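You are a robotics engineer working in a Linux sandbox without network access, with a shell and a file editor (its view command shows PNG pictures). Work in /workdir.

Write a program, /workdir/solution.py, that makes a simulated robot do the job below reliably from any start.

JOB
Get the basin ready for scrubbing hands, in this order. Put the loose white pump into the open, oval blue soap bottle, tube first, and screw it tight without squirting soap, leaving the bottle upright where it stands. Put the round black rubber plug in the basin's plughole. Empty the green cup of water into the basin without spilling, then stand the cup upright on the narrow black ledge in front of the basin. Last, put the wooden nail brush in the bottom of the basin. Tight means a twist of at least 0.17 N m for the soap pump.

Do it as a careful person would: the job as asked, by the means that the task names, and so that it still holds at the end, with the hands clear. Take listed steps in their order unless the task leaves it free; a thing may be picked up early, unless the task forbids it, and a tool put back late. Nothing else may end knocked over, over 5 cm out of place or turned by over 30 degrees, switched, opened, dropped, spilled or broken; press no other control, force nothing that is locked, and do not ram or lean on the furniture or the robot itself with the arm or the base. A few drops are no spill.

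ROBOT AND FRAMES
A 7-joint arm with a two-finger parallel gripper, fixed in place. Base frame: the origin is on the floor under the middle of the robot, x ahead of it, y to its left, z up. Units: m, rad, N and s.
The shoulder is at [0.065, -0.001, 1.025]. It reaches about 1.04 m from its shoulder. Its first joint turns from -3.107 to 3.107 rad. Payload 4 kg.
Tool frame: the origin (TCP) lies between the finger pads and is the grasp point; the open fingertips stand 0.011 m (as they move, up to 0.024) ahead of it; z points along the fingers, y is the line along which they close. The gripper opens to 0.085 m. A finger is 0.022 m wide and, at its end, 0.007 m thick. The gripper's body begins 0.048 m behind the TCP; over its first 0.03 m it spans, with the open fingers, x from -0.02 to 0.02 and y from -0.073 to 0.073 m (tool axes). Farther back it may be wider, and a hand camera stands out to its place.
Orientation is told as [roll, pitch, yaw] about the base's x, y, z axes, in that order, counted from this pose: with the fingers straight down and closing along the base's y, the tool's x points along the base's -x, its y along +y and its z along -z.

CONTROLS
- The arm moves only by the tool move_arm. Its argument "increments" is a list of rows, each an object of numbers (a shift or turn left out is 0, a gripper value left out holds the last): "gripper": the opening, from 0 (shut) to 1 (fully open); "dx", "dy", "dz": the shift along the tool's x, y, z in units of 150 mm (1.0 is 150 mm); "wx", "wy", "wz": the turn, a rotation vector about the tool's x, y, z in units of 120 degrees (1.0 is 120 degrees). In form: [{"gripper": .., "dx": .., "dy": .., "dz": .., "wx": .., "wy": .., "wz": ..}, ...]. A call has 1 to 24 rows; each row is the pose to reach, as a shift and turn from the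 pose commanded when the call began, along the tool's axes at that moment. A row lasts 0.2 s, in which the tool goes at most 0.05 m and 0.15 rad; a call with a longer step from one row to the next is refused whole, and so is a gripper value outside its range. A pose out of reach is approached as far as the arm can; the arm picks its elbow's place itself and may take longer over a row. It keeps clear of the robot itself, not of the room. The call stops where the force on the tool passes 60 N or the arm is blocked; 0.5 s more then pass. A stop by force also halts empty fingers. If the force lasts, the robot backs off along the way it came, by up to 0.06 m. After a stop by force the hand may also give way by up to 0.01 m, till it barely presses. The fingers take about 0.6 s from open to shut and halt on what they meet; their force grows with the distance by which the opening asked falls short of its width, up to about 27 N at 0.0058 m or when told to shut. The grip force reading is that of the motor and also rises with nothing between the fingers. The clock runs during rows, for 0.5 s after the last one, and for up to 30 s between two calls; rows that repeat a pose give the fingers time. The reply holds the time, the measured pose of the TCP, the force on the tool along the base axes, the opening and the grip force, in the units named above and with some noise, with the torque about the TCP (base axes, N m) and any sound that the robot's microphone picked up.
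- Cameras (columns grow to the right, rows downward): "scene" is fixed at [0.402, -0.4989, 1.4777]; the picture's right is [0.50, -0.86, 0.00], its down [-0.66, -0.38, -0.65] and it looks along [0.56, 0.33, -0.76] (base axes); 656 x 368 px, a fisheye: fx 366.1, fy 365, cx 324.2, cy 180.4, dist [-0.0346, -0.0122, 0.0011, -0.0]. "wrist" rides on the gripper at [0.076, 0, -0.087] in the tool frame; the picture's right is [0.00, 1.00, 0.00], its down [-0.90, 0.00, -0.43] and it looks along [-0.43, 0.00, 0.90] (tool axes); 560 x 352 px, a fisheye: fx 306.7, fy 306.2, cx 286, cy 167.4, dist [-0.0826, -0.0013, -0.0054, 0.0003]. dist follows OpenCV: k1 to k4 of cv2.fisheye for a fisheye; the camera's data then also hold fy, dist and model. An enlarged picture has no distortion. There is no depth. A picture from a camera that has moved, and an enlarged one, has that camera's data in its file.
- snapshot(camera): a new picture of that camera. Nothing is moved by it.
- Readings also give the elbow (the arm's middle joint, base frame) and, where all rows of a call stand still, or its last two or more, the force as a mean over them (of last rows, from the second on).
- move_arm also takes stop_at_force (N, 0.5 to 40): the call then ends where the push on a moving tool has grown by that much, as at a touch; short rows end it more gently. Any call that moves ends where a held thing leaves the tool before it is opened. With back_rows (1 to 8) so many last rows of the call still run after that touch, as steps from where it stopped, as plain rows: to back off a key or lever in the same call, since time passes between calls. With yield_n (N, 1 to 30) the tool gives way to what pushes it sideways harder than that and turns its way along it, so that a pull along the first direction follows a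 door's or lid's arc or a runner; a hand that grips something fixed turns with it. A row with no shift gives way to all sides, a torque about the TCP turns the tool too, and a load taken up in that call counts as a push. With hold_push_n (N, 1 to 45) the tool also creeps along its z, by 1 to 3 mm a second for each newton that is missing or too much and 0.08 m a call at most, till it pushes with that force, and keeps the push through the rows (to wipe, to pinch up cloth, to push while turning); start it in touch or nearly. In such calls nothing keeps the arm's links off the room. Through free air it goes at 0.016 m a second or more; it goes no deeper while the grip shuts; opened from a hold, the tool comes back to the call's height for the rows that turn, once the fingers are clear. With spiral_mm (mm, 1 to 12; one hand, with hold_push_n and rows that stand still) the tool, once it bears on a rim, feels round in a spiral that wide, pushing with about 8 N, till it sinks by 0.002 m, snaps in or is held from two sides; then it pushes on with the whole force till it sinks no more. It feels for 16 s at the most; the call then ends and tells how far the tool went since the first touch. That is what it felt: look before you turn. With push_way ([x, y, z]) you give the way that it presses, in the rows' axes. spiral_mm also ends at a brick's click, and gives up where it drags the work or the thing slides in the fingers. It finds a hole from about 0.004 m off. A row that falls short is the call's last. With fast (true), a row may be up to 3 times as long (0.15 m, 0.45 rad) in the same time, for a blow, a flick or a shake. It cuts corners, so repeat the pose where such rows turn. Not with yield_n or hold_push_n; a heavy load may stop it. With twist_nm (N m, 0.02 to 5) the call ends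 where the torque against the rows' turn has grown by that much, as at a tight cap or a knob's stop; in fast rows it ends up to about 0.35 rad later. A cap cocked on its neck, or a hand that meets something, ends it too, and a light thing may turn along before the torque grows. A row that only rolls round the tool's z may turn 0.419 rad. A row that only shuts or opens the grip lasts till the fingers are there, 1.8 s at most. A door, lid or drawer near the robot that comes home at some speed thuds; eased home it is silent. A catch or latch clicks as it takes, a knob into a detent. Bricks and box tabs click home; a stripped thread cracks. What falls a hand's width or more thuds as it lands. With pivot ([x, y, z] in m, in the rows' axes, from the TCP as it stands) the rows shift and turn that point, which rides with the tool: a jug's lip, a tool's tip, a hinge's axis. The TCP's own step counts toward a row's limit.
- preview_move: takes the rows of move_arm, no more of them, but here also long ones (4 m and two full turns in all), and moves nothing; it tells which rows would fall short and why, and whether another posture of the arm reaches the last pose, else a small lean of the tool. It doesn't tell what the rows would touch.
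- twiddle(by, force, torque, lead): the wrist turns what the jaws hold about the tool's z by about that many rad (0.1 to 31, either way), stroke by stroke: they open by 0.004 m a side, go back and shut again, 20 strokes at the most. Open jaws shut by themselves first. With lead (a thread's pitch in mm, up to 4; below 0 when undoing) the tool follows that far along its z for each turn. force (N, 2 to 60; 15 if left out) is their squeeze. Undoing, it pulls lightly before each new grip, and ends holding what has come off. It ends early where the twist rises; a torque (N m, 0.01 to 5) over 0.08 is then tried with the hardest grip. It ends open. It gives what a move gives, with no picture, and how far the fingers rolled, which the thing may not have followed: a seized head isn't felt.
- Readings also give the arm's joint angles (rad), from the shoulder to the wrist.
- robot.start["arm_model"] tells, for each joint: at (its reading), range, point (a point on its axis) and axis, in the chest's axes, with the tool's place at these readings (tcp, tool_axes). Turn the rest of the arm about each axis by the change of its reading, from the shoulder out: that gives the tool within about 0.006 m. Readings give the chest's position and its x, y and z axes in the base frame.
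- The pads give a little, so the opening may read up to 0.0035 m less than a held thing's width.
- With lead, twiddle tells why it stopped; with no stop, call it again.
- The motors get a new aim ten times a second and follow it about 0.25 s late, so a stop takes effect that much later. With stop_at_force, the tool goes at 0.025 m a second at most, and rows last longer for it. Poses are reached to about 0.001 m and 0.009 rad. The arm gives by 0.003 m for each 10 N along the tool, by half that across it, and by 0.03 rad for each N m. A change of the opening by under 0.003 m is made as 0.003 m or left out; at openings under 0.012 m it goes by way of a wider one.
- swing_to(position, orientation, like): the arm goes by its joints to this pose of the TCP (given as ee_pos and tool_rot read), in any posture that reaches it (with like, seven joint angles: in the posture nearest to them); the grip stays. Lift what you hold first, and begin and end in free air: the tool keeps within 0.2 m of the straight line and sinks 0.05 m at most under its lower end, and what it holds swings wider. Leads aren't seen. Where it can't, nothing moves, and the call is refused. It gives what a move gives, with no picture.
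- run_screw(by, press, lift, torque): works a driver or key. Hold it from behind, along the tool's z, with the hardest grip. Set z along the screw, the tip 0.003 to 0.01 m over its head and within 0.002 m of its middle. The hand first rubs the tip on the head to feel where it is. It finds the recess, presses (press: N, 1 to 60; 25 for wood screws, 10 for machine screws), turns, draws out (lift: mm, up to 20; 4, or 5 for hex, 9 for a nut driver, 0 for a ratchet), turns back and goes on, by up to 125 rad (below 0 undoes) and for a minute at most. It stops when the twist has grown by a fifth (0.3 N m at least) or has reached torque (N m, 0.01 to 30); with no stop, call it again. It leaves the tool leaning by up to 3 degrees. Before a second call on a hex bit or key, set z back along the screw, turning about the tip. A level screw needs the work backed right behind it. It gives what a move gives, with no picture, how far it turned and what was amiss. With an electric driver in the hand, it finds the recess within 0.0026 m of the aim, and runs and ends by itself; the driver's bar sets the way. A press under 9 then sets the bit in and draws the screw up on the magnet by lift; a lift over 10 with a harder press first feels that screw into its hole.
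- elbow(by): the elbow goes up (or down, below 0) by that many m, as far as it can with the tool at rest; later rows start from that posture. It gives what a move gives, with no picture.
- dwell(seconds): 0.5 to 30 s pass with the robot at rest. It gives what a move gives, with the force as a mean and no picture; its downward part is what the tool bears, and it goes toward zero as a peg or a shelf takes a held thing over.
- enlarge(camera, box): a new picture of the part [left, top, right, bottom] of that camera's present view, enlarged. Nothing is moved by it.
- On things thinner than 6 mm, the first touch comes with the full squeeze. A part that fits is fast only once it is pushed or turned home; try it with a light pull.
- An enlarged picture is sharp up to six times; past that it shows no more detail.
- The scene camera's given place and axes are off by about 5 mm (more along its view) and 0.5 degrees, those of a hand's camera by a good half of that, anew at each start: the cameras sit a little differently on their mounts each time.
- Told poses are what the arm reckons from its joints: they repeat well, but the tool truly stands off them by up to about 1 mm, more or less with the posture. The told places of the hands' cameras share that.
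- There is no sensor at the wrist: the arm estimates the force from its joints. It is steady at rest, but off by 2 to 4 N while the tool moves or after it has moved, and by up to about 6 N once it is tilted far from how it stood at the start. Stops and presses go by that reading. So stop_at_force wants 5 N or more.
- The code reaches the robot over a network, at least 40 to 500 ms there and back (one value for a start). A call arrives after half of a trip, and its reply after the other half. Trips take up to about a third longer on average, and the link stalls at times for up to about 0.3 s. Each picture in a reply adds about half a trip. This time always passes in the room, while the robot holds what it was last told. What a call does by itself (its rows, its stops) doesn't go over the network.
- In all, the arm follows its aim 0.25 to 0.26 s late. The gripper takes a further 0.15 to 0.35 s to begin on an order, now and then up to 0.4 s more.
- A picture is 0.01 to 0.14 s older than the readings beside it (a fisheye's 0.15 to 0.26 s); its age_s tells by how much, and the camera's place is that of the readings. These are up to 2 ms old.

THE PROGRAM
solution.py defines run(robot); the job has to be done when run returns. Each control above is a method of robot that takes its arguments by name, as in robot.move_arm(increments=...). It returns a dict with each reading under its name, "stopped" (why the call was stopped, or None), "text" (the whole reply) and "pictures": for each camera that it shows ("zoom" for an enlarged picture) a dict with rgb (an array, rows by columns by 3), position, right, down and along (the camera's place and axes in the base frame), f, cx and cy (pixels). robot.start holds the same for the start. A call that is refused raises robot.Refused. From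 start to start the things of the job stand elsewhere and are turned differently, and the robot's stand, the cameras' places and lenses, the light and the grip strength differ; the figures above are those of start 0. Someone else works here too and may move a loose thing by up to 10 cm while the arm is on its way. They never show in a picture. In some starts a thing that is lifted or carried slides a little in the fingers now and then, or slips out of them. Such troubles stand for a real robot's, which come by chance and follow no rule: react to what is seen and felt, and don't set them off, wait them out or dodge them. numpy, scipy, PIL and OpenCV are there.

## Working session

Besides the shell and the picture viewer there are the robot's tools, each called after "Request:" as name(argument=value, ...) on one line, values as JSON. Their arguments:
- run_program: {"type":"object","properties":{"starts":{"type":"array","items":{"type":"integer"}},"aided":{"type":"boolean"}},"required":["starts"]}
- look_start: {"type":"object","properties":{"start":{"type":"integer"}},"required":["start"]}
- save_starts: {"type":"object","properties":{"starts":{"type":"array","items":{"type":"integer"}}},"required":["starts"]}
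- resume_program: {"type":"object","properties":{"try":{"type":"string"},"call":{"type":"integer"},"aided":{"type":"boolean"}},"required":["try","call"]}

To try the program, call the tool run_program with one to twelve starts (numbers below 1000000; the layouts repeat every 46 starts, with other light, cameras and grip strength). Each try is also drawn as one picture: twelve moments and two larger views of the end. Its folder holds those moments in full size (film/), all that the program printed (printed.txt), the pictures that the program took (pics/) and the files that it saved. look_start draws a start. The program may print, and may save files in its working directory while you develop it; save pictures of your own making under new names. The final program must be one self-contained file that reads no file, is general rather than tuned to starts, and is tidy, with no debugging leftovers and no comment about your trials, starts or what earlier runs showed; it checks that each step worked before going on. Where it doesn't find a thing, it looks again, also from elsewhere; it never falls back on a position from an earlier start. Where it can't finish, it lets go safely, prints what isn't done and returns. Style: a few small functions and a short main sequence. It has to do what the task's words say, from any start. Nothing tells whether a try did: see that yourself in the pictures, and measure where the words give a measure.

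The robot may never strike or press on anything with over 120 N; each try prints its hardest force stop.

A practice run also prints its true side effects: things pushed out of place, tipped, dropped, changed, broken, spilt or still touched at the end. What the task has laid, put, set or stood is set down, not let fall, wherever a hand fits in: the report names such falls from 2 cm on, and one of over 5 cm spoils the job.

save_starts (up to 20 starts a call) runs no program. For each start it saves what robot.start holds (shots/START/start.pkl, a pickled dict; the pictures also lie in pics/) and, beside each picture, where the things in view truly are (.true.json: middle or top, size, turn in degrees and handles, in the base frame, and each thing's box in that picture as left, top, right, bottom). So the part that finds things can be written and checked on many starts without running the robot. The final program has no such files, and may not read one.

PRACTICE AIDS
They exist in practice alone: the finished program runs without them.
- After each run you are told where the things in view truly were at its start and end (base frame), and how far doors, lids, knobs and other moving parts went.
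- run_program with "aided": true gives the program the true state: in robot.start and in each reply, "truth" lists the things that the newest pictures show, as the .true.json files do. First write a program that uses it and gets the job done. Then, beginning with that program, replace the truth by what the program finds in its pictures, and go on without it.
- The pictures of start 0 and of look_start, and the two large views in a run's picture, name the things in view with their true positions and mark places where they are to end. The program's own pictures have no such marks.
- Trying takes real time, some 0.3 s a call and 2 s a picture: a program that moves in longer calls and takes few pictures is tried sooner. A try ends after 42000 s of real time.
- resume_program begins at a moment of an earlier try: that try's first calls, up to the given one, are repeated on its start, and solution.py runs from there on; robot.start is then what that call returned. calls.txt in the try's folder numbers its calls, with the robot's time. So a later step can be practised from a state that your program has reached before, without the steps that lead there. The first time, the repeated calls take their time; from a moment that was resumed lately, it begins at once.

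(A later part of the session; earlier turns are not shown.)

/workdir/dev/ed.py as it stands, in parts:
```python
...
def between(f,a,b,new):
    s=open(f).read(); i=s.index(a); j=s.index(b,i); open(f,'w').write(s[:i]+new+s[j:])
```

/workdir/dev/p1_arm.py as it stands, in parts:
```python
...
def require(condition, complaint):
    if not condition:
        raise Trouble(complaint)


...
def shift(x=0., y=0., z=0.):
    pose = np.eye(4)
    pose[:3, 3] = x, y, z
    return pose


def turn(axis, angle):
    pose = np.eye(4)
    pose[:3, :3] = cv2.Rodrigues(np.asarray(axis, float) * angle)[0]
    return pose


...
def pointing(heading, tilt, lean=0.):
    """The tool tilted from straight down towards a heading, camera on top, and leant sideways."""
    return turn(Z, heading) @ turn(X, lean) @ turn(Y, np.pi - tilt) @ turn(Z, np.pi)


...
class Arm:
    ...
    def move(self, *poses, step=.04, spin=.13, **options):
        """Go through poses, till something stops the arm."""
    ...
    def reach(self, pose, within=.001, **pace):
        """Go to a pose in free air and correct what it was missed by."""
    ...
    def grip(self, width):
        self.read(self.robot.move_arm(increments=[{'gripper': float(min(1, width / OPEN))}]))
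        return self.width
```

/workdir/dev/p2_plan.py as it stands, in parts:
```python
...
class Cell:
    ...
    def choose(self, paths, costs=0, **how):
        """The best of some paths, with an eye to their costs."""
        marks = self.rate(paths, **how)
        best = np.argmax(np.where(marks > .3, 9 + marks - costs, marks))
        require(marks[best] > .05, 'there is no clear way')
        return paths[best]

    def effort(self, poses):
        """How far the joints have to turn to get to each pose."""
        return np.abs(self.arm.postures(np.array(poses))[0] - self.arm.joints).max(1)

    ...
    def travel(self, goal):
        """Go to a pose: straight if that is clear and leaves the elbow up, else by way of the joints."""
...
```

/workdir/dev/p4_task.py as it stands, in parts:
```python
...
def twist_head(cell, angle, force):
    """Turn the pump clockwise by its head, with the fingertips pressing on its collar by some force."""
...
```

```bash
cd /workdir/dev && cat p3_cam.py
```

```text
# ---------------------------------------------------------------- seeing

def oval(length, width, power=2.):
    round_ = np.exp(1j * np.linspace(0, 2 * np.pi, 96, endpoint=False))
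    points = np.c_[round_.real, round_.imag]
    return np.sign(points) * np.abs(points) ** (2 / power) * [length, width]


def turned(*profile):
    """The outline of a thing that is round about x, from pairs of x and radius in mm."""
    side = np.array(profile) / 1000
    return np.vstack([side, side[::-1] * [1, -1]])


def rings(*radii):
    return [oval(radius, radius) for radius in radii]


Part = namedtuple('Part', 'outlines height tint')  # flat outlines, their height over the thing's foot, their colour
WHITE, DARK, ANY = (1.3, 1.3, 1.3, 0), (-1, -1, -1, 300), (0, 0, 0, 0)
BLUE, GREEN, WOOD = (-5, 0, 5, 0), (-7, 10, -3, -50), (8, 0, -8, 0)
COUNTER = np.array([(-.275, -.305), (.265, -.305), (.265, -.557), (.7, -.557), (.7, -.1), (.25, -.1), (.17, -.145),
                    (-.275, -.14)])
BASIN = Part([oval(.236, .174, 4)], RIM - TOP, WHITE)
SHAPES = {  # the turn in degrees after which a thing looks the same, and its parts
    'washstand': (360, BASIN, Part([COUNTER], 0, DARK)),
    'basin': (180, BASIN),
    'plughole': (0, Part(rings(.0357, .0205), .003, ANY)),
    'bottle': (180, Part([oval(.042, .03)], .037, BLUE)),
    'neck': (0, Part(rings(.0115, .0099), .122, ANY)),
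    'pump': (360, Part([turned((-77, 10), (-69, 10), (-69, 6.3), (-59.5, 6.3), (-59.5, 3.8), (-50, 3.8), (-50, 7.5),
                               (-44, 7.5), (-44, 14.2), (-26, 14.2), (-26, 5.7), (-7, 5.7), (-1, 3), (7, 2.8),
                               (7, 2.1), (50, 2.1))], .0145, WHITE)),
    'spout': (360, Part([turned((-9.5, 7), (-8.5, 9.3), (-6.5, 10.3), (7, 10.7), (36.3, 3.7))], .158, WHITE)),
    'tube': (180, Part([turned((-10, 2.1), (10, 2.1))], 0, WHITE)),
    'plug': (0, Part(rings(.0232), .012, ANY)),
    'ring': (180, Part([oval(.0095, .0015, 4)], .034, WHITE)),
    'cup': (0, Part(rings(.037), .1, GREEN)),
    'brush': (180, Part([oval(.047, .018, 7)], .03, WOOD))}


def extent(part):
    return np.linalg.norm(np.vstack(part.outlines), axis=1).max()


def lattice(plane, reach, step):
    """Points on a pose's x-y plane, so many steps to either side along x and y."""
    x, y = np.meshgrid(*(np.arange(-count, count + 1) * step for count in reach))
    return carry(plane, np.stack([x, y, 0 * x], -1))


def blur(image, sigma):
    return cv2.GaussianBlur(image, (0, 0), sigma)


def edges(image):
    """The direction of edges as the cosine and sine of twice its angle; near 1 in size on a clear edge."""
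    down, right = np.gradient(blur(np.atleast_3d(image), .8).reshape(*image.shape[:2], -1), axis=(0, 1))
    field = ((right + 1j * down) ** 2).mean(-1)
    field /= np.sqrt(np.abs(field) * blur(np.abs(field), 2)) + .5
    return [field.real, field.imag]


def stencil(part, yaw, step):
    """A part's edges, and its inside less its surroundings, as filters for a picture with that step."""
    half = int(extent(part) / step) + 6
    body = np.zeros((8 * half + 4,) * 2, np.uint8)
    corners = [(outline @ turn(Z, yaw)[:2, :2].T / step + half) * 4 + 1.5 for outline in part.outlines]
    cv2.fillPoly(body, [np.round(points * 16).astype(np.int32) for points in corners], 255, shift=4)
    body = cv2.resize(body, None, fx=.25, fy=.25, interpolation=cv2.INTER_AREA).astype(np.float32) / 255
    down, right = np.gradient(body)
    border = (right + 1j * down) ** 2
    border /= np.abs(border).sum()
    around = cv2.dilate(body, np.ones((9, 9))) - body
    return border.real, border.imag, body / body.sum() - around / around.sum()


def project(lens, pose, points):
    """Where a camera at a pose sees points."""
    seen = (points - place(pose)) @ pose[:3, :3]
    off = np.linalg.norm(seen[..., :2], axis=-1, keepdims=True) + 1e-12
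    angle = np.minimum(np.arctan2(off, seen[..., 2:]), 1.3)
    fisheye = lens.get('model') == 'fisheye'
    radius = angle * np.polyval([*lens['dist'][::-1], 1], angle ** 2) if fisheye else np.tan(angle)
    return seen[..., :2] / off * radius * [lens['f'], lens.get('fy', lens['f'])] + [lens['cx'], lens['cy']]


class Picture:
    """A picture of the wrist camera, and where it was taken from."""

    def __init__(self, arm, data):
        self.data, self.rgb = data, data['rgb'].astype(np.float32)
        self.pose = arm.base @ frame(data['right'], data['down'], data['along'], data['position']) @ arm.mount
        self.free = np.ones(self.rgb.shape[:2], np.float32)
        balls = hand_balls(arm.width)[:20]
        for share in np.linspace(0, 1, 8):
            for ball in balls[:-4] * share + balls[4:] * (1 - share):
                centre = carry(arm.pose, ball[None, :3])[0]
                radius = data['f'] * (ball[3] + .002) / np.linalg.norm(centre - place(self.pose))
                cv2.circle(self.free, project(data, self.pose, centre).astype(int).tolist(), int(radius), 0, -1)

    def lay_out(self, plane, reach, step):
        """The picture as it lies on a pose's x-y plane: its colours, and what of it is in view."""
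        pixels = project(self.data, self.pose, lattice(plane, reach, step)).astype(np.float32)
        coarser = step * self.data['f'] / gap(plane, self.pose)
        rgb = cv2.remap(blur(self.rgb, coarser / 2.5), pixels, None, cv2.INTER_LINEAR, borderMode=cv2.BORDER_REPLICATE)
        return rgb, cv2.remap(self.free, pixels, None, cv2.INTER_NEAREST)


def tint(rgb, colour):
    return np.clip((rgb @ np.float32(colour[:3]) + colour[3]) / (rgb.sum(-1) + 150), 0, 1)


def match(picture, part, guess, reach, yaws, step):
    """How well a part fits (1 at best), for each yaw and each place within reach of a guess."""
    margin = int(extent(part) / step) + 7
    rgb, free = picture.lay_out(guess @ shift(z=part.height), reach + margin, step)
    layers = [layer * free for layer in (*edges(rgb), tint(rgb, part.tint))]
    marks = [sum(cv2.filter2D(layer, -1, kernel) for layer, kernel in zip(layers, stencil(part, yaw, step)))
             for yaw in yaws]
    return np.array(marks)[:, margin:-margin, margin:-margin] / (1 + any(part.tint))


def find(picture, name, guess, reach, sweep=180, finest=.0004, allowed=None):
    """Search for a thing round a guess, from coarse to fine; gives how well it fits and its pose."""
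    symmetry, *parts = SHAPES[name]
    step, spin = extent(parts[0]) / 24, 6 * DEG
    reach, turns = np.ceil(np.broadcast_to(reach, 2) / step), min(sweep, symmetry // 2) // 6
    while True:
        yaws = np.arange(-turns, turns + 1) * spin
        marks = np.mean([match(picture, part, guess, reach, yaws, step) for part in parts], axis=0)
        points = lattice(guess, reach, step)
        if allowed:
            marks -= ~allowed(points[..., 0], points[..., 1], yaw_of(guess) + yaws[:, None, None])
        best = np.unravel_index(marks.argmax(), marks.shape)
        guess = shift(*points[best[1:]] - place(guess)) @ guess @ turn(Z, yaws[best[0]])
        if step < 1.4 * max(finest, gap(guess @ shift(z=parts[0].height), picture.pose) / picture.data['f']):
            return marks[best], guess
        step, spin, reach, turns = step / 2, spin / 2, np.minimum(2 * reach, 4), min(turns, 3)


# ---------------------------------------------------------------- looking

CAMERA = shift(.076, 0, -.087) @ turn(Z, 90 * DEG) @ turn(X, -25.5 * DEG)
ON_COUNTER = shift(z=TOP)
SURVEYS = [(.17, -.3, 90), (.4, -.33, 150), (-.14, -.24, 100), (.3, -.25, 30)]  # x, y, heading
SURE = {'bottle': .33, 'pump': .45, 'plug': .37, 'cup': .35, 'brush': .45,  # the least fit that counts as seen
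        'plughole': .3, 'neck': .6, 'spout': .45, 'ring': .5}
SURE_FROM_AFAR = {**SURE, 'plug': .88}


def snap(arm):
    return Picture(arm, arm.robot.snapshot(camera='wrist')['pictures']['wrist'])


def zoom(arm, point, radius):
    """An enlarged picture of what lies within a radius of a point."""
    lens, camera = arm.robot.start['pictures']['wrist'], arm.pose @ CAMERA
    size = np.array(lens['rgb'].shape[1::-1])
    middle = np.clip(project(lens, camera, point), 20, size - 20)
    half = lens['f'] * np.arctan2(radius, np.linalg.norm(point - place(camera)))
    box = np.r_[np.maximum(middle - half, 0), np.minimum(middle + half, size)]
    return Picture(arm, arm.robot.enlarge(camera='wrist', box=box.astype(int).tolist())['pictures']['zoom'])


def go_over(cell, point, distance, heading=None, radius=0., tilt=0, opening=OPEN):
    """Bring the camera over a point, as straight as the room allows and with the basin out of the way."""
    options = np.array(list(product((0, .06), headings(15), np.array([0, -15, 15, -30, 30]) * DEG)))
    cameras = np.array([shift(*point) @ pointing(way, tilt * DEG + slant) @ shift(z=-distance - more) @ turn(Z, np.pi / 2)
                        for more, way, slant in options])
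    views, shares = cameras @ np.linalg.inv(CAMERA), np.linspace(.1, 1, 12)[:, None]
    sights = point + shares[..., None] * (place(cameras) - point)
    hidden = (basin_distance(sights) < radius * (1 - shares)).any(0)
    turning = cell.effort(views) / 5 if heading is None else np.abs(wrap(options[:, 1] - heading)) / 2
    cell.travel(cell.choose(views[:, None], costs=turning + 2 * hidden + np.abs(options) @ [8, 0, 3], width=OPEN)[0])
    cell.arm.grip(opening)


def look_at(cell, name, guess, heading=None):
    """Look for a thing from above a guess; gives its pose, or None, and the picture."""
    size = extent(SHAPES[name][1])
    point = place(guess) + Z * BULK.get(name, [0])[-1]
    go_over(cell, point, .21, heading, size)
    picture = zoom(cell.arm, point, size + .03)
    mark, pose = find(picture, name, shift(*place(guess)), .03, finest=.0002)
    return (pose if mark > SURE[name] else None), picture


def on_counter(x, y, _):
    return (x > -.27) & (x < .57) & (y > np.where(x > .25, -.56, -.32)) & (y < np.where(x > .2, -.06, -.13))


def in_basin(x, y, _):
    return (np.abs(x) < .17) & (np.abs(y) < .12)


def survey(cell, names, first=0):
    """Note roughly where things are, looking from one place after another and at last into the basin."""
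    for x, y, heading in [*np.roll(SURVEYS, -first, axis=0), (0, -.04, 90)]:
        go_over(cell, np.array([x, y, TOP]), .45, heading * DEG, tilt=-10, opening=0)
        picture = snap(cell.arm)
        middle, allowed = (shift(.15, -.31, TOP), on_counter) if y < -.2 else (shift(z=BASIN_FLOOR), in_basin)
        fits = {name: find(picture, name, middle, (.42, .25), finest=.002, allowed=allowed) for name in names}
        seen = {name: pose for name, (mark, pose) in fits.items() if mark > SURE_FROM_AFAR[name]}
        cell.things.update(seen)
        names = [name for name in names if name not in seen]
        if not names:
            break


def locate(cell, name, detail=None):
    """Note exactly where a thing is, by itself or by a detail, searching if need be; gives the picture of it."""
    for first in range(3):
        for _ in range(2 if name in cell.things else 0):
            guess = cell.things[name]
            pose, picture = look_at(cell, detail or name, guess)
            if pose is None:
                break
            cell.things[name] = find(picture, 'ring', pose, 0)[1] if name == 'plug' else pose
            if gap(pose, guess) < .012:
                return picture
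        survey(cell, [name], first)
    raise Trouble(f'the {detail or name} is nowhere to be seen')


def before_robot(x, y, yaw):
    """Whether a basin at that place in the base frame would have the robot in front of it."""
    return np.hypot(x + .65 * np.sin(yaw), y - .65 * np.cos(yaw)) < .35


def find_washstand(cell):
    """Set the frame roughly, and find the plughole."""
    arm = cell.arm
    for camera in ('wrist', 'scene', 'wrist', 'wrist'):
        arm.set_frame(arm.base)
        picture = Picture(arm, arm.robot.snapshot(camera=camera)['pictures'][camera])
        mark, pose = find(picture, 'washstand', ON_COUNTER, 1, finest=.004, allowed=before_robot)
        if mark > .15:
            arm.set_frame(shift(z=-TOP) @ pose)
            hole, _ = look_at(cell, 'plughole', shift(z=BASIN_FLOOR - .004))
            if hole is not None:
                return hole
        elif camera == 'scene':
            arm.move(shift(*(place(arm.pose) - arm.pivots[1]) * [-.2, -.2, 0]) @ arm.pose @ turn(Z, 60 * DEG), stop_at_force=12)
    raise Trouble('the basin is nowhere to be seen')


def calibrate(cell, hole):
    """Correct the camera's place by the plughole's size and by how it seems to move as the hand goes round it."""
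    terms, seen = [], []
    for heading in (0, 90, 180):
        pose, picture = look_at(cell, 'plughole', hole, heading * DEG)
        require(pose is not None, 'the plughole is not seen clearly')
        fits = [find(picture, 'plughole', shift(z=rise) @ pose, .003, finest=.0002) for rise in np.linspace(-.011, .011, 23)]
        seen.extend(place(max(fits, key=lambda fit: fit[0])[1]) - place(hole))
        terms.extend(np.c_[X, Y, -picture.pose[:3, :3]])
    x, y, *error = np.linalg.lstsq(terms, seen, rcond=None)[0]
    cell.arm.mount = cell.arm.mount @ shift(*error)
    return shift(x, y) @ hole


def get_bearings(cell):
    hole = calibrate(cell, find_washstand(cell))
    go_over(cell, np.array([0, -.05, RIM]), .36, 90 * DEG, tilt=10)
    mark, basin = find(snap(cell.arm), 'basin', ON_COUNTER, .06, sweep=12, finest=.001)
    require(mark > .35, 'the basin is not seen clearly')
    origin = shift(z=-TOP) @ basin
    cell.arm.set_frame(origin)
    cell.things['plughole'] = np.linalg.inv(origin) @ hole
```

```bash
cd /workdir/dev && cat shim.py mock.py mk.sh l.sh b.sh ed.py
```

```text
# ---- dev shim
import traceback,sys,pickle,time
np.set_printoptions(precision=4,suppress=True,linewidth=250)
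_log=open('log.txt','w',buffering=1)
def log(*a): print(*a,file=_log)
TRUE={}; CELL=[]; KEEP=[]; FINDS=[]
NAMES={'blue soap bottle':'bottle','soap pump':'pump','rubber basin plug':'plug','plastic cup':'cup','nail brush':'brush','plughole':'plughole','white basin':'basin','soap pump head':'head'}
def note(r):
    tr=r.get('truth') or []
    if isinstance(tr,dict): tr=tr.get('things',[])
    for t in tr:
        if t['name'] in NAMES: TRUE[NAMES[t['name']]]=dict(t,t=r.get('t'))
    return r
def stack(skip=()):
    f=sys._getframe(2); names=[]
    while f and f.f_code.co_name not in('run','attempt') and len(names)<6: names.append(f.f_code.co_name); f=f.f_back
    return '<'.join(n for n in names if n not in('send','move','<genexpr>','<listcomp>'))[:26]
_read=Arm.read
SKIP=('t','ee_pos','tool_rot','wrist_force','moment','gripper_width','gripper_force','joint angles','elbow','chest position','chest axes',"joints allow a turn about the tool's z of",'mean force','truth','stops so far')
def read(self,r):
    out=_read(self,r)
    extra=[l[:130] for l in r.get('text','').split('\n') if l.split(':')[0] not in SKIP and l]
    log('m',stack(),r['t'],place(self.pose),'q',self.joints.round(1),'F',self.force.round(0),'w',self.width,r['gripper_force'],extra or '')
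    return out
Arm.read=read
def true_pose(cell,name):
    t=TRUE[{'spout':'pump','neck':'bottle','ring':'plug','washstand':'basin'}.get(name,name)]; P=cell.arm.base@shift(*t.get('centre',t.get('top')))@turn(Z,t.get('yaw',0)*DEG)
    if name=='spout': P=P@turn(Z,-90*DEG)
    if name=='pump':
        h=place(cell.arm.base@shift(*TRUE['head']['centre']))-place(P); a=yaw_of(P)+np.pi/2
        if np.cos(a)*h[0]+np.sin(a)*h[1]>0: a+=np.pi
        P=shift(*place(P))@turn(Z,a)@shift(-.0125)
    return P,t
_find=find
def find(picture,name,guess,reach,*a,**k):
    t0=time.time(); m,P=_find(picture,name,guess,reach,*a,**k); e=''
    try:
        T,t=true_pose(CELL[0],name); sym=SHAPES[name][0]*DEG
        e='err %s %.0f  z %.3f tilt %s @%s'%(((place(P)-place(T))[:2]*1000).round(1),wrap(yaw_of(P)-yaw_of(T),sym)/DEG if sym else 0,T[2,3],t.get('tilt'),t['t'])
    except KeyError: T=None
    if 'calibrate' not in stack() or 'look_at' in stack():
        if not FINDS or FINDS[-1]['id']!=id(picture) or not np.allclose(FINDS[-1]['pose'],picture.pose):
            FINDS.append(dict(id=id(picture),data=dict(picture.data,rgb=cv2.imencode('.jpg',picture.data['rgb'],[1,97,cv2.IMWRITE_JPEG_SAMPLING_FACTOR,cv2.IMWRITE_JPEG_SAMPLING_FACTOR_444])[1]),pose=picture.pose,free=cv2.imencode('.png',picture.free.astype(np.uint8))[1],finds=[],where=stack()))
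        FINDS[-1]['finds'].append(dict(name=name,guess=guess,reach=reach,mark=m,found=P,true=T))
    if 'calibrate' not in stack() or 'look_at' in stack(): log('  f',stack(),name,'%.2f'%m,place(P)[:2],'%.0f'%(yaw_of(P)/DEG),'off %.1f'%(gap(P,guess)*1000),e,'%.1fs'%(time.time()-t0))
    return m,P
def zz(cell,name,hold):
    arm=cell.arm; P=arm.pose@hold; note(arm.robot.snapshot(camera='wrist')); rec=dict(name=name,hold=hold,tool=arm.pose,width=arm.width,base=arm.base,mount=arm.mount,true=dict(TRUE),things=dict(cell.things))
    rec['wrist']=LAST['pictures']['wrist']
    KEEP.append(rec); t=TRUE.get(name)
    if t:
        c=P@{'pump':shift(.0125,0,.0145),'plug':shift(z=.019),'cup':shift(z=.05),'brush':shift(z=.017)}[name]
        d=(place(arm.base@shift(*t['centre']))-place(c))*1000; ax=c[:3,0] if name=='pump' else c[:3,2]
        log('  H',name,'in tool',(d@arm.pose[:3,:3]).round(1),'world',d.round(1),'tilt',t.get('tilt'),'expected %.0f'%np.degrees(np.arccos(min(1,abs(ax[2])))),'@',t['t'],LAST.get('t'))
def zz_slide(before,now,lying):
    KEEP.append(dict(name='slide',pics=[dict(data=p.data,pose=p.pose) for p in before+now],lying=lying,true=dict(TRUE)))
LAST={}
class Spy:
    def __init__(s,r): s.r=r; s.start=r.start; s.Refused=r.Refused
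    def __getattr__(s,k):
        def call(**kw):
            try: r=getattr(s.r,k)(**kw)
            except s.Refused as e:
                log('!! refused',k,str(e)[:400],{a:np.round(b,3) for a,b in kw.items() if a!='increments'}); raise
            if k in('snapshot','enlarge'): note(r); LAST.clear(); LAST.update(r)
            return r
        return call
_init=Cell.__init__
def init(self,robot): _init(self,robot); CELL[:]=[self]
Cell.__init__=init
_require=require
def require(c,why):
    if not c: log('!!',why,stack())
    _require(c,why)
_attempt=attempt
def attempt(cell,step,loose):
    log('=====',step.__name__,place(cell.arm.mount)*1000); return _attempt(cell,step,loose)
_run=run
def run(robot):
    note(robot.start)
    try: _run(Spy(robot))
    except Exception as e: log('FAILED',traceback.format_exc()); print('FAILED',repr(e))
    pickle.dump(KEEP,open('keep.pkl','wb')); pickle.dump(FINDS,open('finds.pkl','wb'))
# kinematic stand-in for the robot: plans the whole job with perfect sight
import pickle,sys,time,traceback
src=''.join(open('/workdir/dev/'+f).read() for f in('p1_arm.py','p2_plan.py','p3_cam.py','p4_task.py'))
exec(compile(src,'sol','exec'))
np.set_printoptions(precision=3,suppress=True,linewidth=200)
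from tab import truth
NAMES={'blue soap bottle':'bottle','rubber basin plug':'plug','plastic cup':'cup','nail brush':'brush'}
W={}; NOTES=[]; V='-v' in sys.argv
def zz(*a): pass
zz_slide=log=zz
def where():
    f=sys._getframe(2); n=[]
    while f and f.f_code.co_name not in('attempt','<module>','job') and len(n)<7: n.append(f.f_code.co_name); f=f.f_back
    return '<'.join(x for x in n if x not in('send','move','<genexpr>','move_arm','swing_to'))
class Mock:
    class Refused(Exception): pass
    def __init__(s,layout):
        s.start=pickle.load(open(f'/workdir/shots/{layout}/start.pkl','rb')); s.k=Arm(s); s.q=s.k.joints.copy(); s.w=.085; s.t=0; s.low=(1,''); s.j3=0; s.calls=0
    def pose(s): return s.k.forward(s.q[None])[0][0]
    def reply(s,stopped=None):
        P=s.pose(); s.calls+=1
        if V: print('   ',where()[:40],place(s.cell.arm.base@P),s.q.round(1))
        return {'joint angles':s.q.tolist(),'gripper_width':s.w,'tool_rot':Rotation.from_matrix((P@FINGERS_DOWN)[:3,:3]).as_euler('xyz'),'ee_pos':place(P),'wrist_force':[0,0,20],'stopped':stopped}
    def ik(s,T,q):
        lo,hi=s.k.limits.T
        for _ in range(30):
            P,pv,sh=(a[0] for a in s.k.forward(q[None]))
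            e=np.r_[place(T)-place(P),Rotation.from_matrix(T[:3,:3]@P[:3,:3].T).as_rotvec()]
            if np.abs(e).max()<1e-5: break
            J=np.vstack([np.cross(sh,place(P)-pv).T,sh.T])
            for _ in range(3):
                d=J.T@np.linalg.solve(J@J.T+1e-4*np.eye(6),e); d*=min(1,.2/np.abs(d).max()); bad=(q+d<lo)|(q+d>hi)
                if not bad.any(): break
                J[:,bad]=0
            q=np.clip(q+d,lo,hi)
        return q
    def watch(s,qs):
        c=s.cell; qs=np.array(qs); P=c.arm.base@s.k.forward(qs)[0]; w=where()
        ign=['neck','spout']+[n for n in c.things if gap(c.things[n],P[-1])<.2 and ('take<' in w or 'let_go' in w or 'twist' in w)]
        near=any(x in w for x in('feel','set_down','let_go')) or not any(x in w for x in('travel','free_hand'))
        r=c.room(P,qs,width=s.w,ignore=ign,load=c.load[:0] if near else None)
        if r.min()<s.low[0]: s.low=(r.min(),w)
        if np.abs(qs[-1,2])>abs(s.j3) and abs(qs[-1,1])>.15: s.j3=qs[-1,2]; s.j3w=w
    def move_arm(s,increments,**o):
        P0=s.pose(); qs=[]
        for r in increments:
            if 'gripper' in r:
                s.w=r['gripper']*OPEN; w=where()
                if s.w==0: s.w=.021 if 'twist' in w else {'pump':.028,'plug':.004,'cup':.07,'brush':.039}[W['last']] if 'take<' in w and 'locate' not in w or 'free_hand' in w and len(s.cell.load) else 0
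                return s.reply()
            T=P0@shift(*[r[k]*.15 for k in('dx','dy','dz')])@turn(np.array([r[k] for k in('wx','wy','wz')]),120*DEG)
            s.q=s.ik(T,s.q); qs.append(s.q)
        if gap(T,s.pose())>.003 or angle_between(T,s.pose())>.03: NOTES.append('SHORT %.3f %.2f %s'%(gap(T,s.pose()),angle_between(T,s.pose()),where()))
        s.watch(qs); s.t+=.2*len(increments)+1; return s.reply()
    def swing_to(s,position,orientation,like):
        r,p,y=orientation; T=shift(*position)@turn(Z,y)@turn(Y,p)@turn(X,r)@FINGERS_DOWN
        q=s.ik(T,np.array(like)); s.watch(np.linspace(s.q,q,20)); s.t+=1+1.5*np.abs(q-s.q).max(); s.q=q; return s.reply()
    def dwell(s,seconds): pass
class Pic:
    def lay_out(s,*a): return np.ones((3,3,3))*[1,3,1],None
snap=lambda arm:Pic(); zoom=lambda *a:Pic(); slide=lambda *a:np.eye(4)
def find(p,name,guess,reach,sweep=180,finest=0,allowed=None):
    if name in('ring','tube','plughole'): return 1,guess
    if name in('pump','plug','cup','brush') and 'look_at' in where(): W['last']=name
    P=W[name]; return (1,P) if allowed or gap(P,guess)<.04 else (0,guess)
def feel_for(arm,rim,depth,spacing): arm.move(shift(z=-depth*1.6)@rim)
def set_down(arm,force=9):
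    if W['last']!='plug': arm.move(shift(z=-.016)@arm.pose)
_let_go=let_go
def let_go(cell,*a,**k):
    if len(cell.load):
        P=cell.arm.pose@W['hold']; W[W['last']]=shift(*P[:3,3])@turn(Z,yaw_of(P))
        if W['last']=='pump': W['spout']=W['neck']@turn(Z,yaw_of(cell.arm.pose)+np.pi/2); W['turns']=0
    _let_go(cell,*a,**k)
_take=take
def take(*a): W['hold']=_take(*a); return W['hold']
_twist=twist_head
def twist_head(cell,angle,force):
    _twist(cell,angle,force); W['spout']=W['spout']@turn(Z,-angle)
    free=min(angle,max(0,540*DEG-W['turns'])) if force else 0; W['turns']+=free; W['bottle']=W['bottle']@turn(Z,free-angle)
def job(layout,seed,steps):
    rng=np.random.default_rng([layout,seed]); r=Mock(layout); c=r.cell=Cell(r); T=truth(layout); b=T['white basin']
    c.arm.set_frame(shift(*b['centre'][:2])@turn(Z,b['yaw']*DEG)); W.clear(); NOTES.clear(); home={}
    for k,n in NAMES.items():
        W[n]=c.arm.base@shift(*T[k]['centre'][:2],TOP)@turn(Z,T[k]['yaw']*DEG) if k in T else shift(*{'brush':(-.17,-.22),'cup':(.42,-.3),'plug':(.2,-.25),'bottle':(0,0)}[n],TOP)
    W['bottle']=W['neck']=shift(.013,-.25,TOP)@turn(Z,-6*DEG); W['pump']=shift(.056,-.227,TOP)@turn(Z,161*DEG)@shift(-.0125); c.things['plughole']=shift(.003,-.006,.772)
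    for n in ('plug','cup','brush') if seed else ():
        for _ in range(200):
            P=shift(*(turn(Z,rng.uniform(0,7))[:2,0]*rng.uniform(.03,.1)))@W[n]@turn(Z,rng.uniform(-.5,.5))
            pts=carry(P,np.c_[oval(*BULK[n][:2],4 if n=='brush' else 2),np.full(96,BULK[n][3])]); c.things.update({k:W[k] for k in('bottle','pump','plug','cup','brush') if k!=n})
            if c.clearance(pts,[n]).min()>.01 and ((pts[:,1]>np.where(pts[:,0]>.265,-.557,-.305))&(pts[:,1]<np.where(pts[:,0]>.25,-.07,-.11))).all(): W[n]=P; break
    c.things={'plughole':c.things['plughole']}; home={n:place(W[n])[:2].round(2).tolist()+[int(yaw_of(W[n])/DEG)] for n in('plug','cup','brush')}
    r.q=c.arm.postures((shift(0,-.124,1.11)@pointing(np.pi/2,.6))[None])[0][0]; c.arm.read(r.reply()); out=[]
    W['spout']=W['neck']; W['turns']=0
    if 1 not in steps: c.things['bottle']=c.things['spout']=W['spout']=W['neck']; W['turns']=0
    for i in steps:
        step,loose,_=STEPS[i]; r.low=(1,''); r.j3=0
        try:
            if loose: survey(c,loose)
            step(c)
        except Trouble as e:
            n={3:'plug',4:'cup',5:'brush'}.get(i)
            out.append('%s FAIL %s [%s] %s'%(step.__name__,e,'<'.join(f.name for f in traceback.extract_tb(e.__traceback__)[-2:0:-1]),home.get(n,''))); c.load=c.load[:0]
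            r.q=c.arm.postures((shift(0,-.124,1.11)@pointing(np.pi/2,.6))[None])[0][0]; c.arm.read(r.reply())
        if r.low[0]<-.002: out.append('%s ROOM %.3f %s'%(step.__name__,*r.low))
        if r.j3>.8 or r.j3<-1.6: out.append('J3 %.1f %s'%(r.j3,r.j3w))
    return out+NOTES[:2],r.t
if __name__=='__main__':
    a=[x for x in sys.argv[1:] if x!='-v']; steps=list(map(int,a[0])); bad=n=0; ts=[]
    for seed in eval(a[2]):
        for layout in eval(a[1]):
            out,t=job(layout,seed,steps); n+=1; bad+=bool(out); ts.append(t)
            if out: print(layout,seed,' | '.join(out),flush=True)
    print(bad,'of',n,'time %.0f'%np.mean(ts))
#!/bin/bash
cd /workdir/dev; export OMP_NUM_THREADS=1
python3 mock.py $1 'range(23)' "$2" > m0.txt 2>&1 & python3 mock.py $1 'range(23,46)' "$2" > m1.txt 2>&1; wait; cut -c1-230 m0.txt m1.txt
#!/bin/bash
# usage: l.sh width grep-pattern [dirs]
cd /workdir; w=${1:-200}; p=${2:-.}; shift; shift; ds="$@"; [ -z "$ds" ] && { n=$(ls -d runs/* | tail -1 | cut -c6-8); ds=$(ls -d runs/${n}_*); }
for d in $ds; do echo "## $d"; grep -E "$p" $d/log.txt | sed 's/array(//g; s/; the commanded pose now.*//; s/\[ */[/g; s/  */ /g; s/\([[ -]\)0\./\1./g; s/ @None//; s/ tilt None//; s/ [.0-9]*s$//' | cut -c1-$w; done; date
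#!/bin/bash
cd /workdir/dev; cat p1_arm.py p2_plan.py p3_cam.py p4_task.py shim.py "$@" > ../solution.py; python3 -m pyflakes ../solution.py 2>/dev/null | head
def sub(f,a,b):
    s=open(f).read(); assert s.count(a)==1,(f,a,s.count(a)); open(f,'w').write(s.replace(a,b))
def between(f,a,b,new):
    s=open(f).read(); i=s.index(a); j=s.index(b,i); open(f,'w').write(s[:i]+new+s[j:])
```

```bash
cd /workdir/dev && python3 mock.py 2 '[33]' '[0]' -v 2>&1 | tail -40; python3 mock.py 2 '[13]' '[0]' -v 2>&1 | tail -30
```

```text
    press<twist_head<twist_head<tighten_pump [ 0.013 -0.25   0.901] [ 1.5  0.4  0.5  1.9 -0.2  0.9 -0.9]
    grip<let_go<let_go<twist_head<twist_head [ 0.013 -0.25   0.901] [ 1.5  0.4  0.5  1.9 -0.2  0.9 -0.9]
    let_go<let_go<twist_head<twist_head [ 0.013 -0.25   0.961] [ 1.6  0.3  0.5  1.8 -0.2  1.1 -1. ]
    reach<travel<go_over<look_at [ 0.02 -0.25  1.04] [ 1.6  0.2  0.5  1.6 -0.1  1.3 -1. ]
    swing<travel<go_over<look_at<locate<loca [ 0.02  -0.281  1.04 ] [ 1.4 -0.1  0.   2.1  0.3  0.8 -0.8]
    reach<travel<go_over<look_at [ 0.013 -0.281  1.003] [ 1.4 -0.   0.   2.1  0.4  0.7 -0.9]
    grip<go_over<look_at<locate<locate_bottl [ 0.013 -0.281  1.003] [ 1.4 -0.   0.   2.1  0.4  0.7 -0.9]
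    reach<travel<twist_head<twist_head [ 0.013 -0.25   0.951] [ 1.2  0.3  0.   1.8 -0.   1.   2. ]
    grip<twist_head<twist_head<tighten_pump [ 0.013 -0.25   0.951] [ 1.2  0.3  0.   1.8 -0.   1.   2. ]
    twist_head<twist_head<tighten_pump [ 0.013 -0.25   0.905] [ 1.2  0.4  0.   1.9 -0.   0.9  2. ]
    reach<twist_head<twist_head<tighten_pump [ 0.013 -0.25   0.901] [ 1.2  0.4  0.   1.9 -0.   0.9  2. ]
    grip<twist_head<twist_head<tighten_pump [ 0.013 -0.25   0.901] [ 1.2  0.4  0.   1.9 -0.   0.9  2. ]
    grip<twist_head<twist_head<tighten_pump [ 0.013 -0.25   0.901] [ 1.2  0.4  0.   1.9 -0.   0.9  2. ]
    press<twist_head<twist_head<tighten_pump [ 0.013 -0.25   0.901] [ 1.2  0.4  0.   1.9 -0.   0.9  2. ]
    grip<twist_head<twist_head<tighten_pump [ 0.013 -0.25   0.901] [ 1.2  0.4  0.   1.9 -0.   0.9  2. ]
    press<twist_head<twist_head<tighten_pump [ 0.013 -0.25   0.901] [ 1.2  0.4  0.   1.9 -0.   0.9  2. ]
    twist_head<twist_head<tighten_pump [ 0.013 -0.25   0.901] [ 1.6  0.4  0.6  1.9 -0.3  0.9 -0. ]
    press<twist_head<twist_head<tighten_pump [ 0.013 -0.25   0.901] [ 1.6  0.4  0.6  1.9 -0.3  0.9 -0. ]
    grip<let_go<let_go<twist_head<twist_head [ 0.013 -0.25   0.901] [ 1.6  0.4  0.6  1.9 -0.3  0.9 -0. ]
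    let_go<let_go<twist_head<twist_head [ 0.013 -0.25   0.961] [ 1.6  0.3  0.6  1.8 -0.2  1.1 -0.1]
    reach<travel<go_over<look_at [ 0.02 -0.25  1.11] [ 1.6  0.2  0.6  1.4 -0.1  1.5 -0.1]
    swing<travel<go_over<look_at<locate<loca [ 0.029 -0.277  1.11 ] [ 1.1 -0.2  0.   1.9 -0.1  1.   0.3]
    reach<travel<go_over<look_at [ 0.029 -0.277  1.003] [ 1.1 -0.1  0.   2.2 -0.2  0.6  0.4]
    grip<go_over<look_at<locate<locate_bottl [ 0.029 -0.277  1.003] [ 1.1 -0.1  0.   2.2 -0.2  0.6  0.4]
    reach<travel<twist_head<twist_head [ 0.013 -0.25   0.951] [ 1.2  0.3 -0.   1.8  0.   1.  -0.3]
    grip<twist_head<twist_head<tighten_pump [ 0.013 -0.25   0.951] [ 1.2  0.3 -0.   1.8  0.   1.  -0.3]
    twist_head<twist_head<tighten_pump [ 0.013 -0.25   0.905] [ 1.2  0.4 -0.   1.9  0.   0.9 -0.3]
    reach<twist_head<twist_head<tighten_pump [ 0.013 -0.25   0.901] [ 1.2  0.4 -0.   1.9  0.   0.9 -0.3]
    grip<twist_head<twist_head<tighten_pump [ 0.013 -0.25   0.901] [ 1.2  0.4 -0.   1.9  0.   0.9 -0.3]
    grip<twist_head<twist_head<tighten_pump [ 0.013 -0.25   0.901] [ 1.2  0.4 -0.   1.9  0.   0.9 -0.3]
    press<twist_head<twist_head<tighten_pump [ 0.013 -0.25   0.901] [ 1.2  0.4 -0.   1.9  0.   0.9 -0.3]
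    grip<twist_head<twist_head<tighten_pump [ 0.013 -0.25   0.901] [ 1.2  0.4 -0.   1.9  0.   0.9 -0.3]
    press<twist_head<twist_head<tighten_pump [ 0.013 -0.25   0.901] [ 1.2  0.4 -0.   1.9  0.   0.9 -0.3]
    twist_head<twist_head<tighten_pump [ 0.013 -0.25   0.901] [ 1.6  0.4  0.6  1.9 -0.3  0.9 -2.3]
    press<twist_head<twist_head<tighten_pump [ 0.013 -0.25   0.901] [ 1.6  0.4  0.6  1.9 -0.3  0.9 -2.3]
    grip<let_go<let_go<twist_head<twist_head [ 0.013 -0.25   0.901] [ 1.6  0.4  0.6  1.9 -0.3  0.9 -2.3]
    let_go<let_go<twist_head<twist_head [ 0.013 -0.25   0.961] [ 1.6  0.3  0.6  1.8 -0.2  1.1 -2.4]
     [-0.006 -0.128  1.111] [ 1.3  0.1  0.   1.7  0.4  0.8 -0.7]
33 0 tighten_pump FAIL there is no clear way [detour<travel<go_over<look_at<locate<locate_bottle<locate_spout<tighten_pump]  | tighten_pump ROOM -0.006 reach<travel<go_over<look_at
1 of 1 time 68
    grip<go_over<look_at<locate<locate_bottl [ 0.005 -0.28   1.003] [ 1.4 -0.   0.   2.1  0.5  0.8 -1.1]
    reach<travel<twist_head<twist_head [ 0.013 -0.25   0.951] [ 1.1  0.3  0.1  1.8 -0.   1.   1.6]
    grip<twist_head<twist_head<tighten_pump [ 0.013 -0.25   0.951] [ 1.1  0.3  0.1  1.8 -0.   1.   1.6]
    twist_head<twist_head<tighten_pump [ 0.013 -0.25   0.905] [ 1.1  0.4  0.1  1.9 -0.   0.9  1.6]
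    reach<twist_head<twist_head<tighten_pump [ 0.013 -0.25   0.901] [ 1.1  0.4  0.1  1.9 -0.   0.9  1.6]
    grip<twist_head<twist_head<tighten_pump [ 0.013 -0.25   0.901] [ 1.1  0.4  0.1  1.9 -0.   0.9  1.6]
    grip<twist_head<twist_head<tighten_pump [ 0.013 -0.25   0.901] [ 1.1  0.4  0.1  1.9 -0.   0.9  1.6]
    press<twist_head<twist_head<tighten_pump [ 0.013 -0.25   0.901] [ 1.1  0.4  0.1  1.9 -0.   0.9  1.6]
    grip<twist_head<twist_head<tighten_pump [ 0.013 -0.25   0.901] [ 1.1  0.4  0.1  1.9 -0.   0.9  1.6]
    press<twist_head<twist_head<tighten_pump [ 0.013 -0.25   0.901] [ 1.1  0.4  0.1  1.9 -0.   0.9  1.6]
    twist_head<twist_head<tighten_pump [ 0.013 -0.25   0.901] [ 1.5  0.4  0.6  1.9 -0.3  0.9 -0.4]
    press<twist_head<twist_head<tighten_pump [ 0.013 -0.25   0.901] [ 1.5  0.4  0.6  1.9 -0.3  0.9 -0.4]
    grip<let_go<let_go<twist_head<twist_head [ 0.013 -0.25   0.901] [ 1.5  0.4  0.6  1.9 -0.3  0.9 -0.4]
    let_go<let_go<twist_head<twist_head [ 0.013 -0.25   0.961] [ 1.6  0.3  0.7  1.8 -0.2  1.1 -0.5]
    reach<travel<go_over<look_at [ 0.02 -0.25  1.11] [ 1.6  0.2  0.7  1.5 -0.1  1.5 -0.6]
    swing<travel<go_over<look_at<locate<loca [ 0.02 -0.28  1.11] [ 1.4 -0.1  0.   1.9  0.4  1.1 -0.9]
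    reach<travel<go_over<look_at [ 0.005 -0.28   1.003] [ 1.4 -0.   0.   2.1  0.5  0.8 -1.1]
    grip<go_over<look_at<locate<locate_bottl [ 0.005 -0.28   1.003] [ 1.4 -0.   0.   2.1  0.5  0.8 -1.1]
    reach<travel<twist_head<twist_head [ 0.013 -0.25   0.951] [ 1.2  0.3  0.1  1.8 -0.   1.  -0.7]
    grip<twist_head<twist_head<tighten_pump [ 0.013 -0.25   0.951] [ 1.2  0.3  0.1  1.8 -0.   1.  -0.7]
    twist_head<twist_head<tighten_pump [ 0.013 -0.25   0.905] [ 1.1  0.4  0.1  1.9 -0.1  0.9 -0.6]
    reach<twist_head<twist_head<tighten_pump [ 0.013 -0.25   0.901] [ 1.1  0.4  0.1  1.9 -0.1  0.9 -0.6]
    grip<twist_head<twist_head<tighten_pump [ 0.013 -0.25   0.901] [ 1.1  0.4  0.1  1.9 -0.1  0.9 -0.6]
    twist_head<twist_head<tighten_pump [ 0.013 -0.25   0.901] [ 0.8  0.4 -0.3  1.9  0.2  0.9  1. ]
    grip<let_go<let_go<twist_head<twist_head [ 0.013 -0.25   0.901] [ 0.8  0.4 -0.3  1.9  0.2  0.9  1. ]
    let_go<let_go<twist_head<twist_head [ 0.013 -0.25   0.961] [ 0.8  0.3 -0.3  1.8  0.1  1.   1.1]
    reach<travel<go_over<look_at [ 0.035 -0.272  1.003] [ 0.5 -0.  -0.3  2.1 -0.5  0.8  1.2]
    grip<go_over<look_at<locate<locate_bottl [ 0.035 -0.272  1.003] [ 0.5 -0.  -0.3  2.1 -0.5  0.8  1.2]
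13 0 tighten_pump ROOM -0.003 reach<travel<go_over<look_at
1 of 1 time 137
```

```bash
cd /workdir/dev && python3 - <<'E'
from ed import *
between('p4_task.py','def twist_head','    width = arm.grip(0)\n','''def twist_head(cell, angle, force):
    """Turn the pump clockwise by its head, with the fingertips pressing on its collar by some force."""
    arm = cell.arm
    grasps = [cell.things['spout'] @ shift(z=.157) @ pointing(side, 0) for side in (0, np.pi)]
    wind_up = np.linspace(max(angle, 0), 0, 4)  # rolling back first keeps the elbow from drifting to the mast
    paths = np.array([[*(shift(z=.05) @ grasp @ turn(Z, part) for part in wind_up),
                       *(grasp @ turn(Z, part) for part in np.linspace(0, angle, 4))] for grasp in grasps])
    path = cell.choose(paths, costs=cell.effort(paths[:, 0]) / 10, width=.045, ignore=['spout'])
    cell.travel(path[0])
    arm.grip(.045)
    require(not arm.move(*path[1:4], spin=.14), 'the arm was stopped on its way')
    require(not arm.move(shift(z=.004) @ path[4], step=.02, stop_at_force=12), "the fingers miss the pump's head")
    arm.reach(path[4], within=.0006)
''')
E
./mk.sh 12 '[0]'
```

```text
0 of 23 time 179
44 0 insert_pump ROOM -0.004 let_go<let_go<insert_pump
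1 of 23 time 179
```

```bash
cd /workdir/dev && python3 mock.py 1 '[44]' '[0]' -v 2>&1 | tail -12; time ./mk.sh 345 '[0,1,2,3]'
```

```text
    reach<insert_pump [ 0.105 -0.244  0.802] [ 0.7  0.8  0.2  1.6 -0.7  0.8  1.9]
    reach<insert_pump [ 0.105 -0.244  1.002] [ 0.8  0.5  0.3  1.4 -0.5  1.3  1.6]
    reach<travel<bring<insert_pump [ 0.105 -0.244  1.04 ] [ 0.8  0.5  0.3  1.3 -0.5  1.4  1.6]
    swing<travel<bring<insert_pump [ 0.02 -0.26  1.04] [1.6 0.5 0.  2.  1.4 1.2 0.7]
    reach<travel<bring<insert_pump [ 0.004 -0.26   1.005] [1.6 0.6 0.  1.9 1.4 1.2 0.6]
    reach<insert_pump [ 0.004 -0.26   1.005] [1.6 0.6 0.  1.9 1.4 1.2 0.6]
    insert_pump [ 0.004 -0.26   0.888] [1.6 0.9 0.  2.  1.5 1.2 0.3]
    feel_for<insert_pump [ 0.004 -0.26   0.87 ] [1.6 0.9 0.  2.  1.5 1.2 0.3]
    grip<let_go<let_go<insert_pump [ 0.004 -0.26   0.87 ] [1.6 0.9 0.  2.  1.5 1.2 0.3]
    let_go<let_go<insert_pump [-0.032 -0.304  0.95 ] [ 1.7  0.7 -0.   2.   1.4  1.3  0.5]
44 0 insert_pump ROOM -0.004 let_go<let_go<insert_pump
1 of 1 time 31
13 0 J3 -2.2 reach<travel<bring<put_brush
14 0 put_brush ROOM -0.008 set_down<put_brush
4 1 put_plug FAIL there is no way to take the plug [plan_grasp<take<take<put_plug] [0.28, -0.19, 169]
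1 2 put_brush ROOM -0.007 reach<travel<bring<put_brush
4 2 put_brush FAIL there is no way to take the brush [plan_grasp<take<take<put_brush] [-0.05, -0.22, -111]
6 2 put_brush ROOM -0.003 reach<travel<bring<put_brush
7 3 put_brush ROOM -0.002 reach<travel<go_over<look_at
7 of 92 time 123
25 0 put_brush ROOM -0.004 reach<travel<take<take
36 1 put_brush ROOM -0.008 reach<travel<bring<put_brush
26 3 put_brush FAIL there is no way to take the brush [plan_grasp<take<take<put_brush] [-0.06, -0.23, 88]
41 3 put_brush FAIL there is no way to take the brush [plan_grasp<take<take<put_brush] [-0.21, -0.15, -32] | put_brush ROOM -0.005 reach<travel<go_over<look_at
4 of 92 time 125
real	4m41.953s
user	8m52.354s
sys	0m2.688s
```

```bash
cd /workdir/dev && ./b.sh
```

```text
(no output)
```

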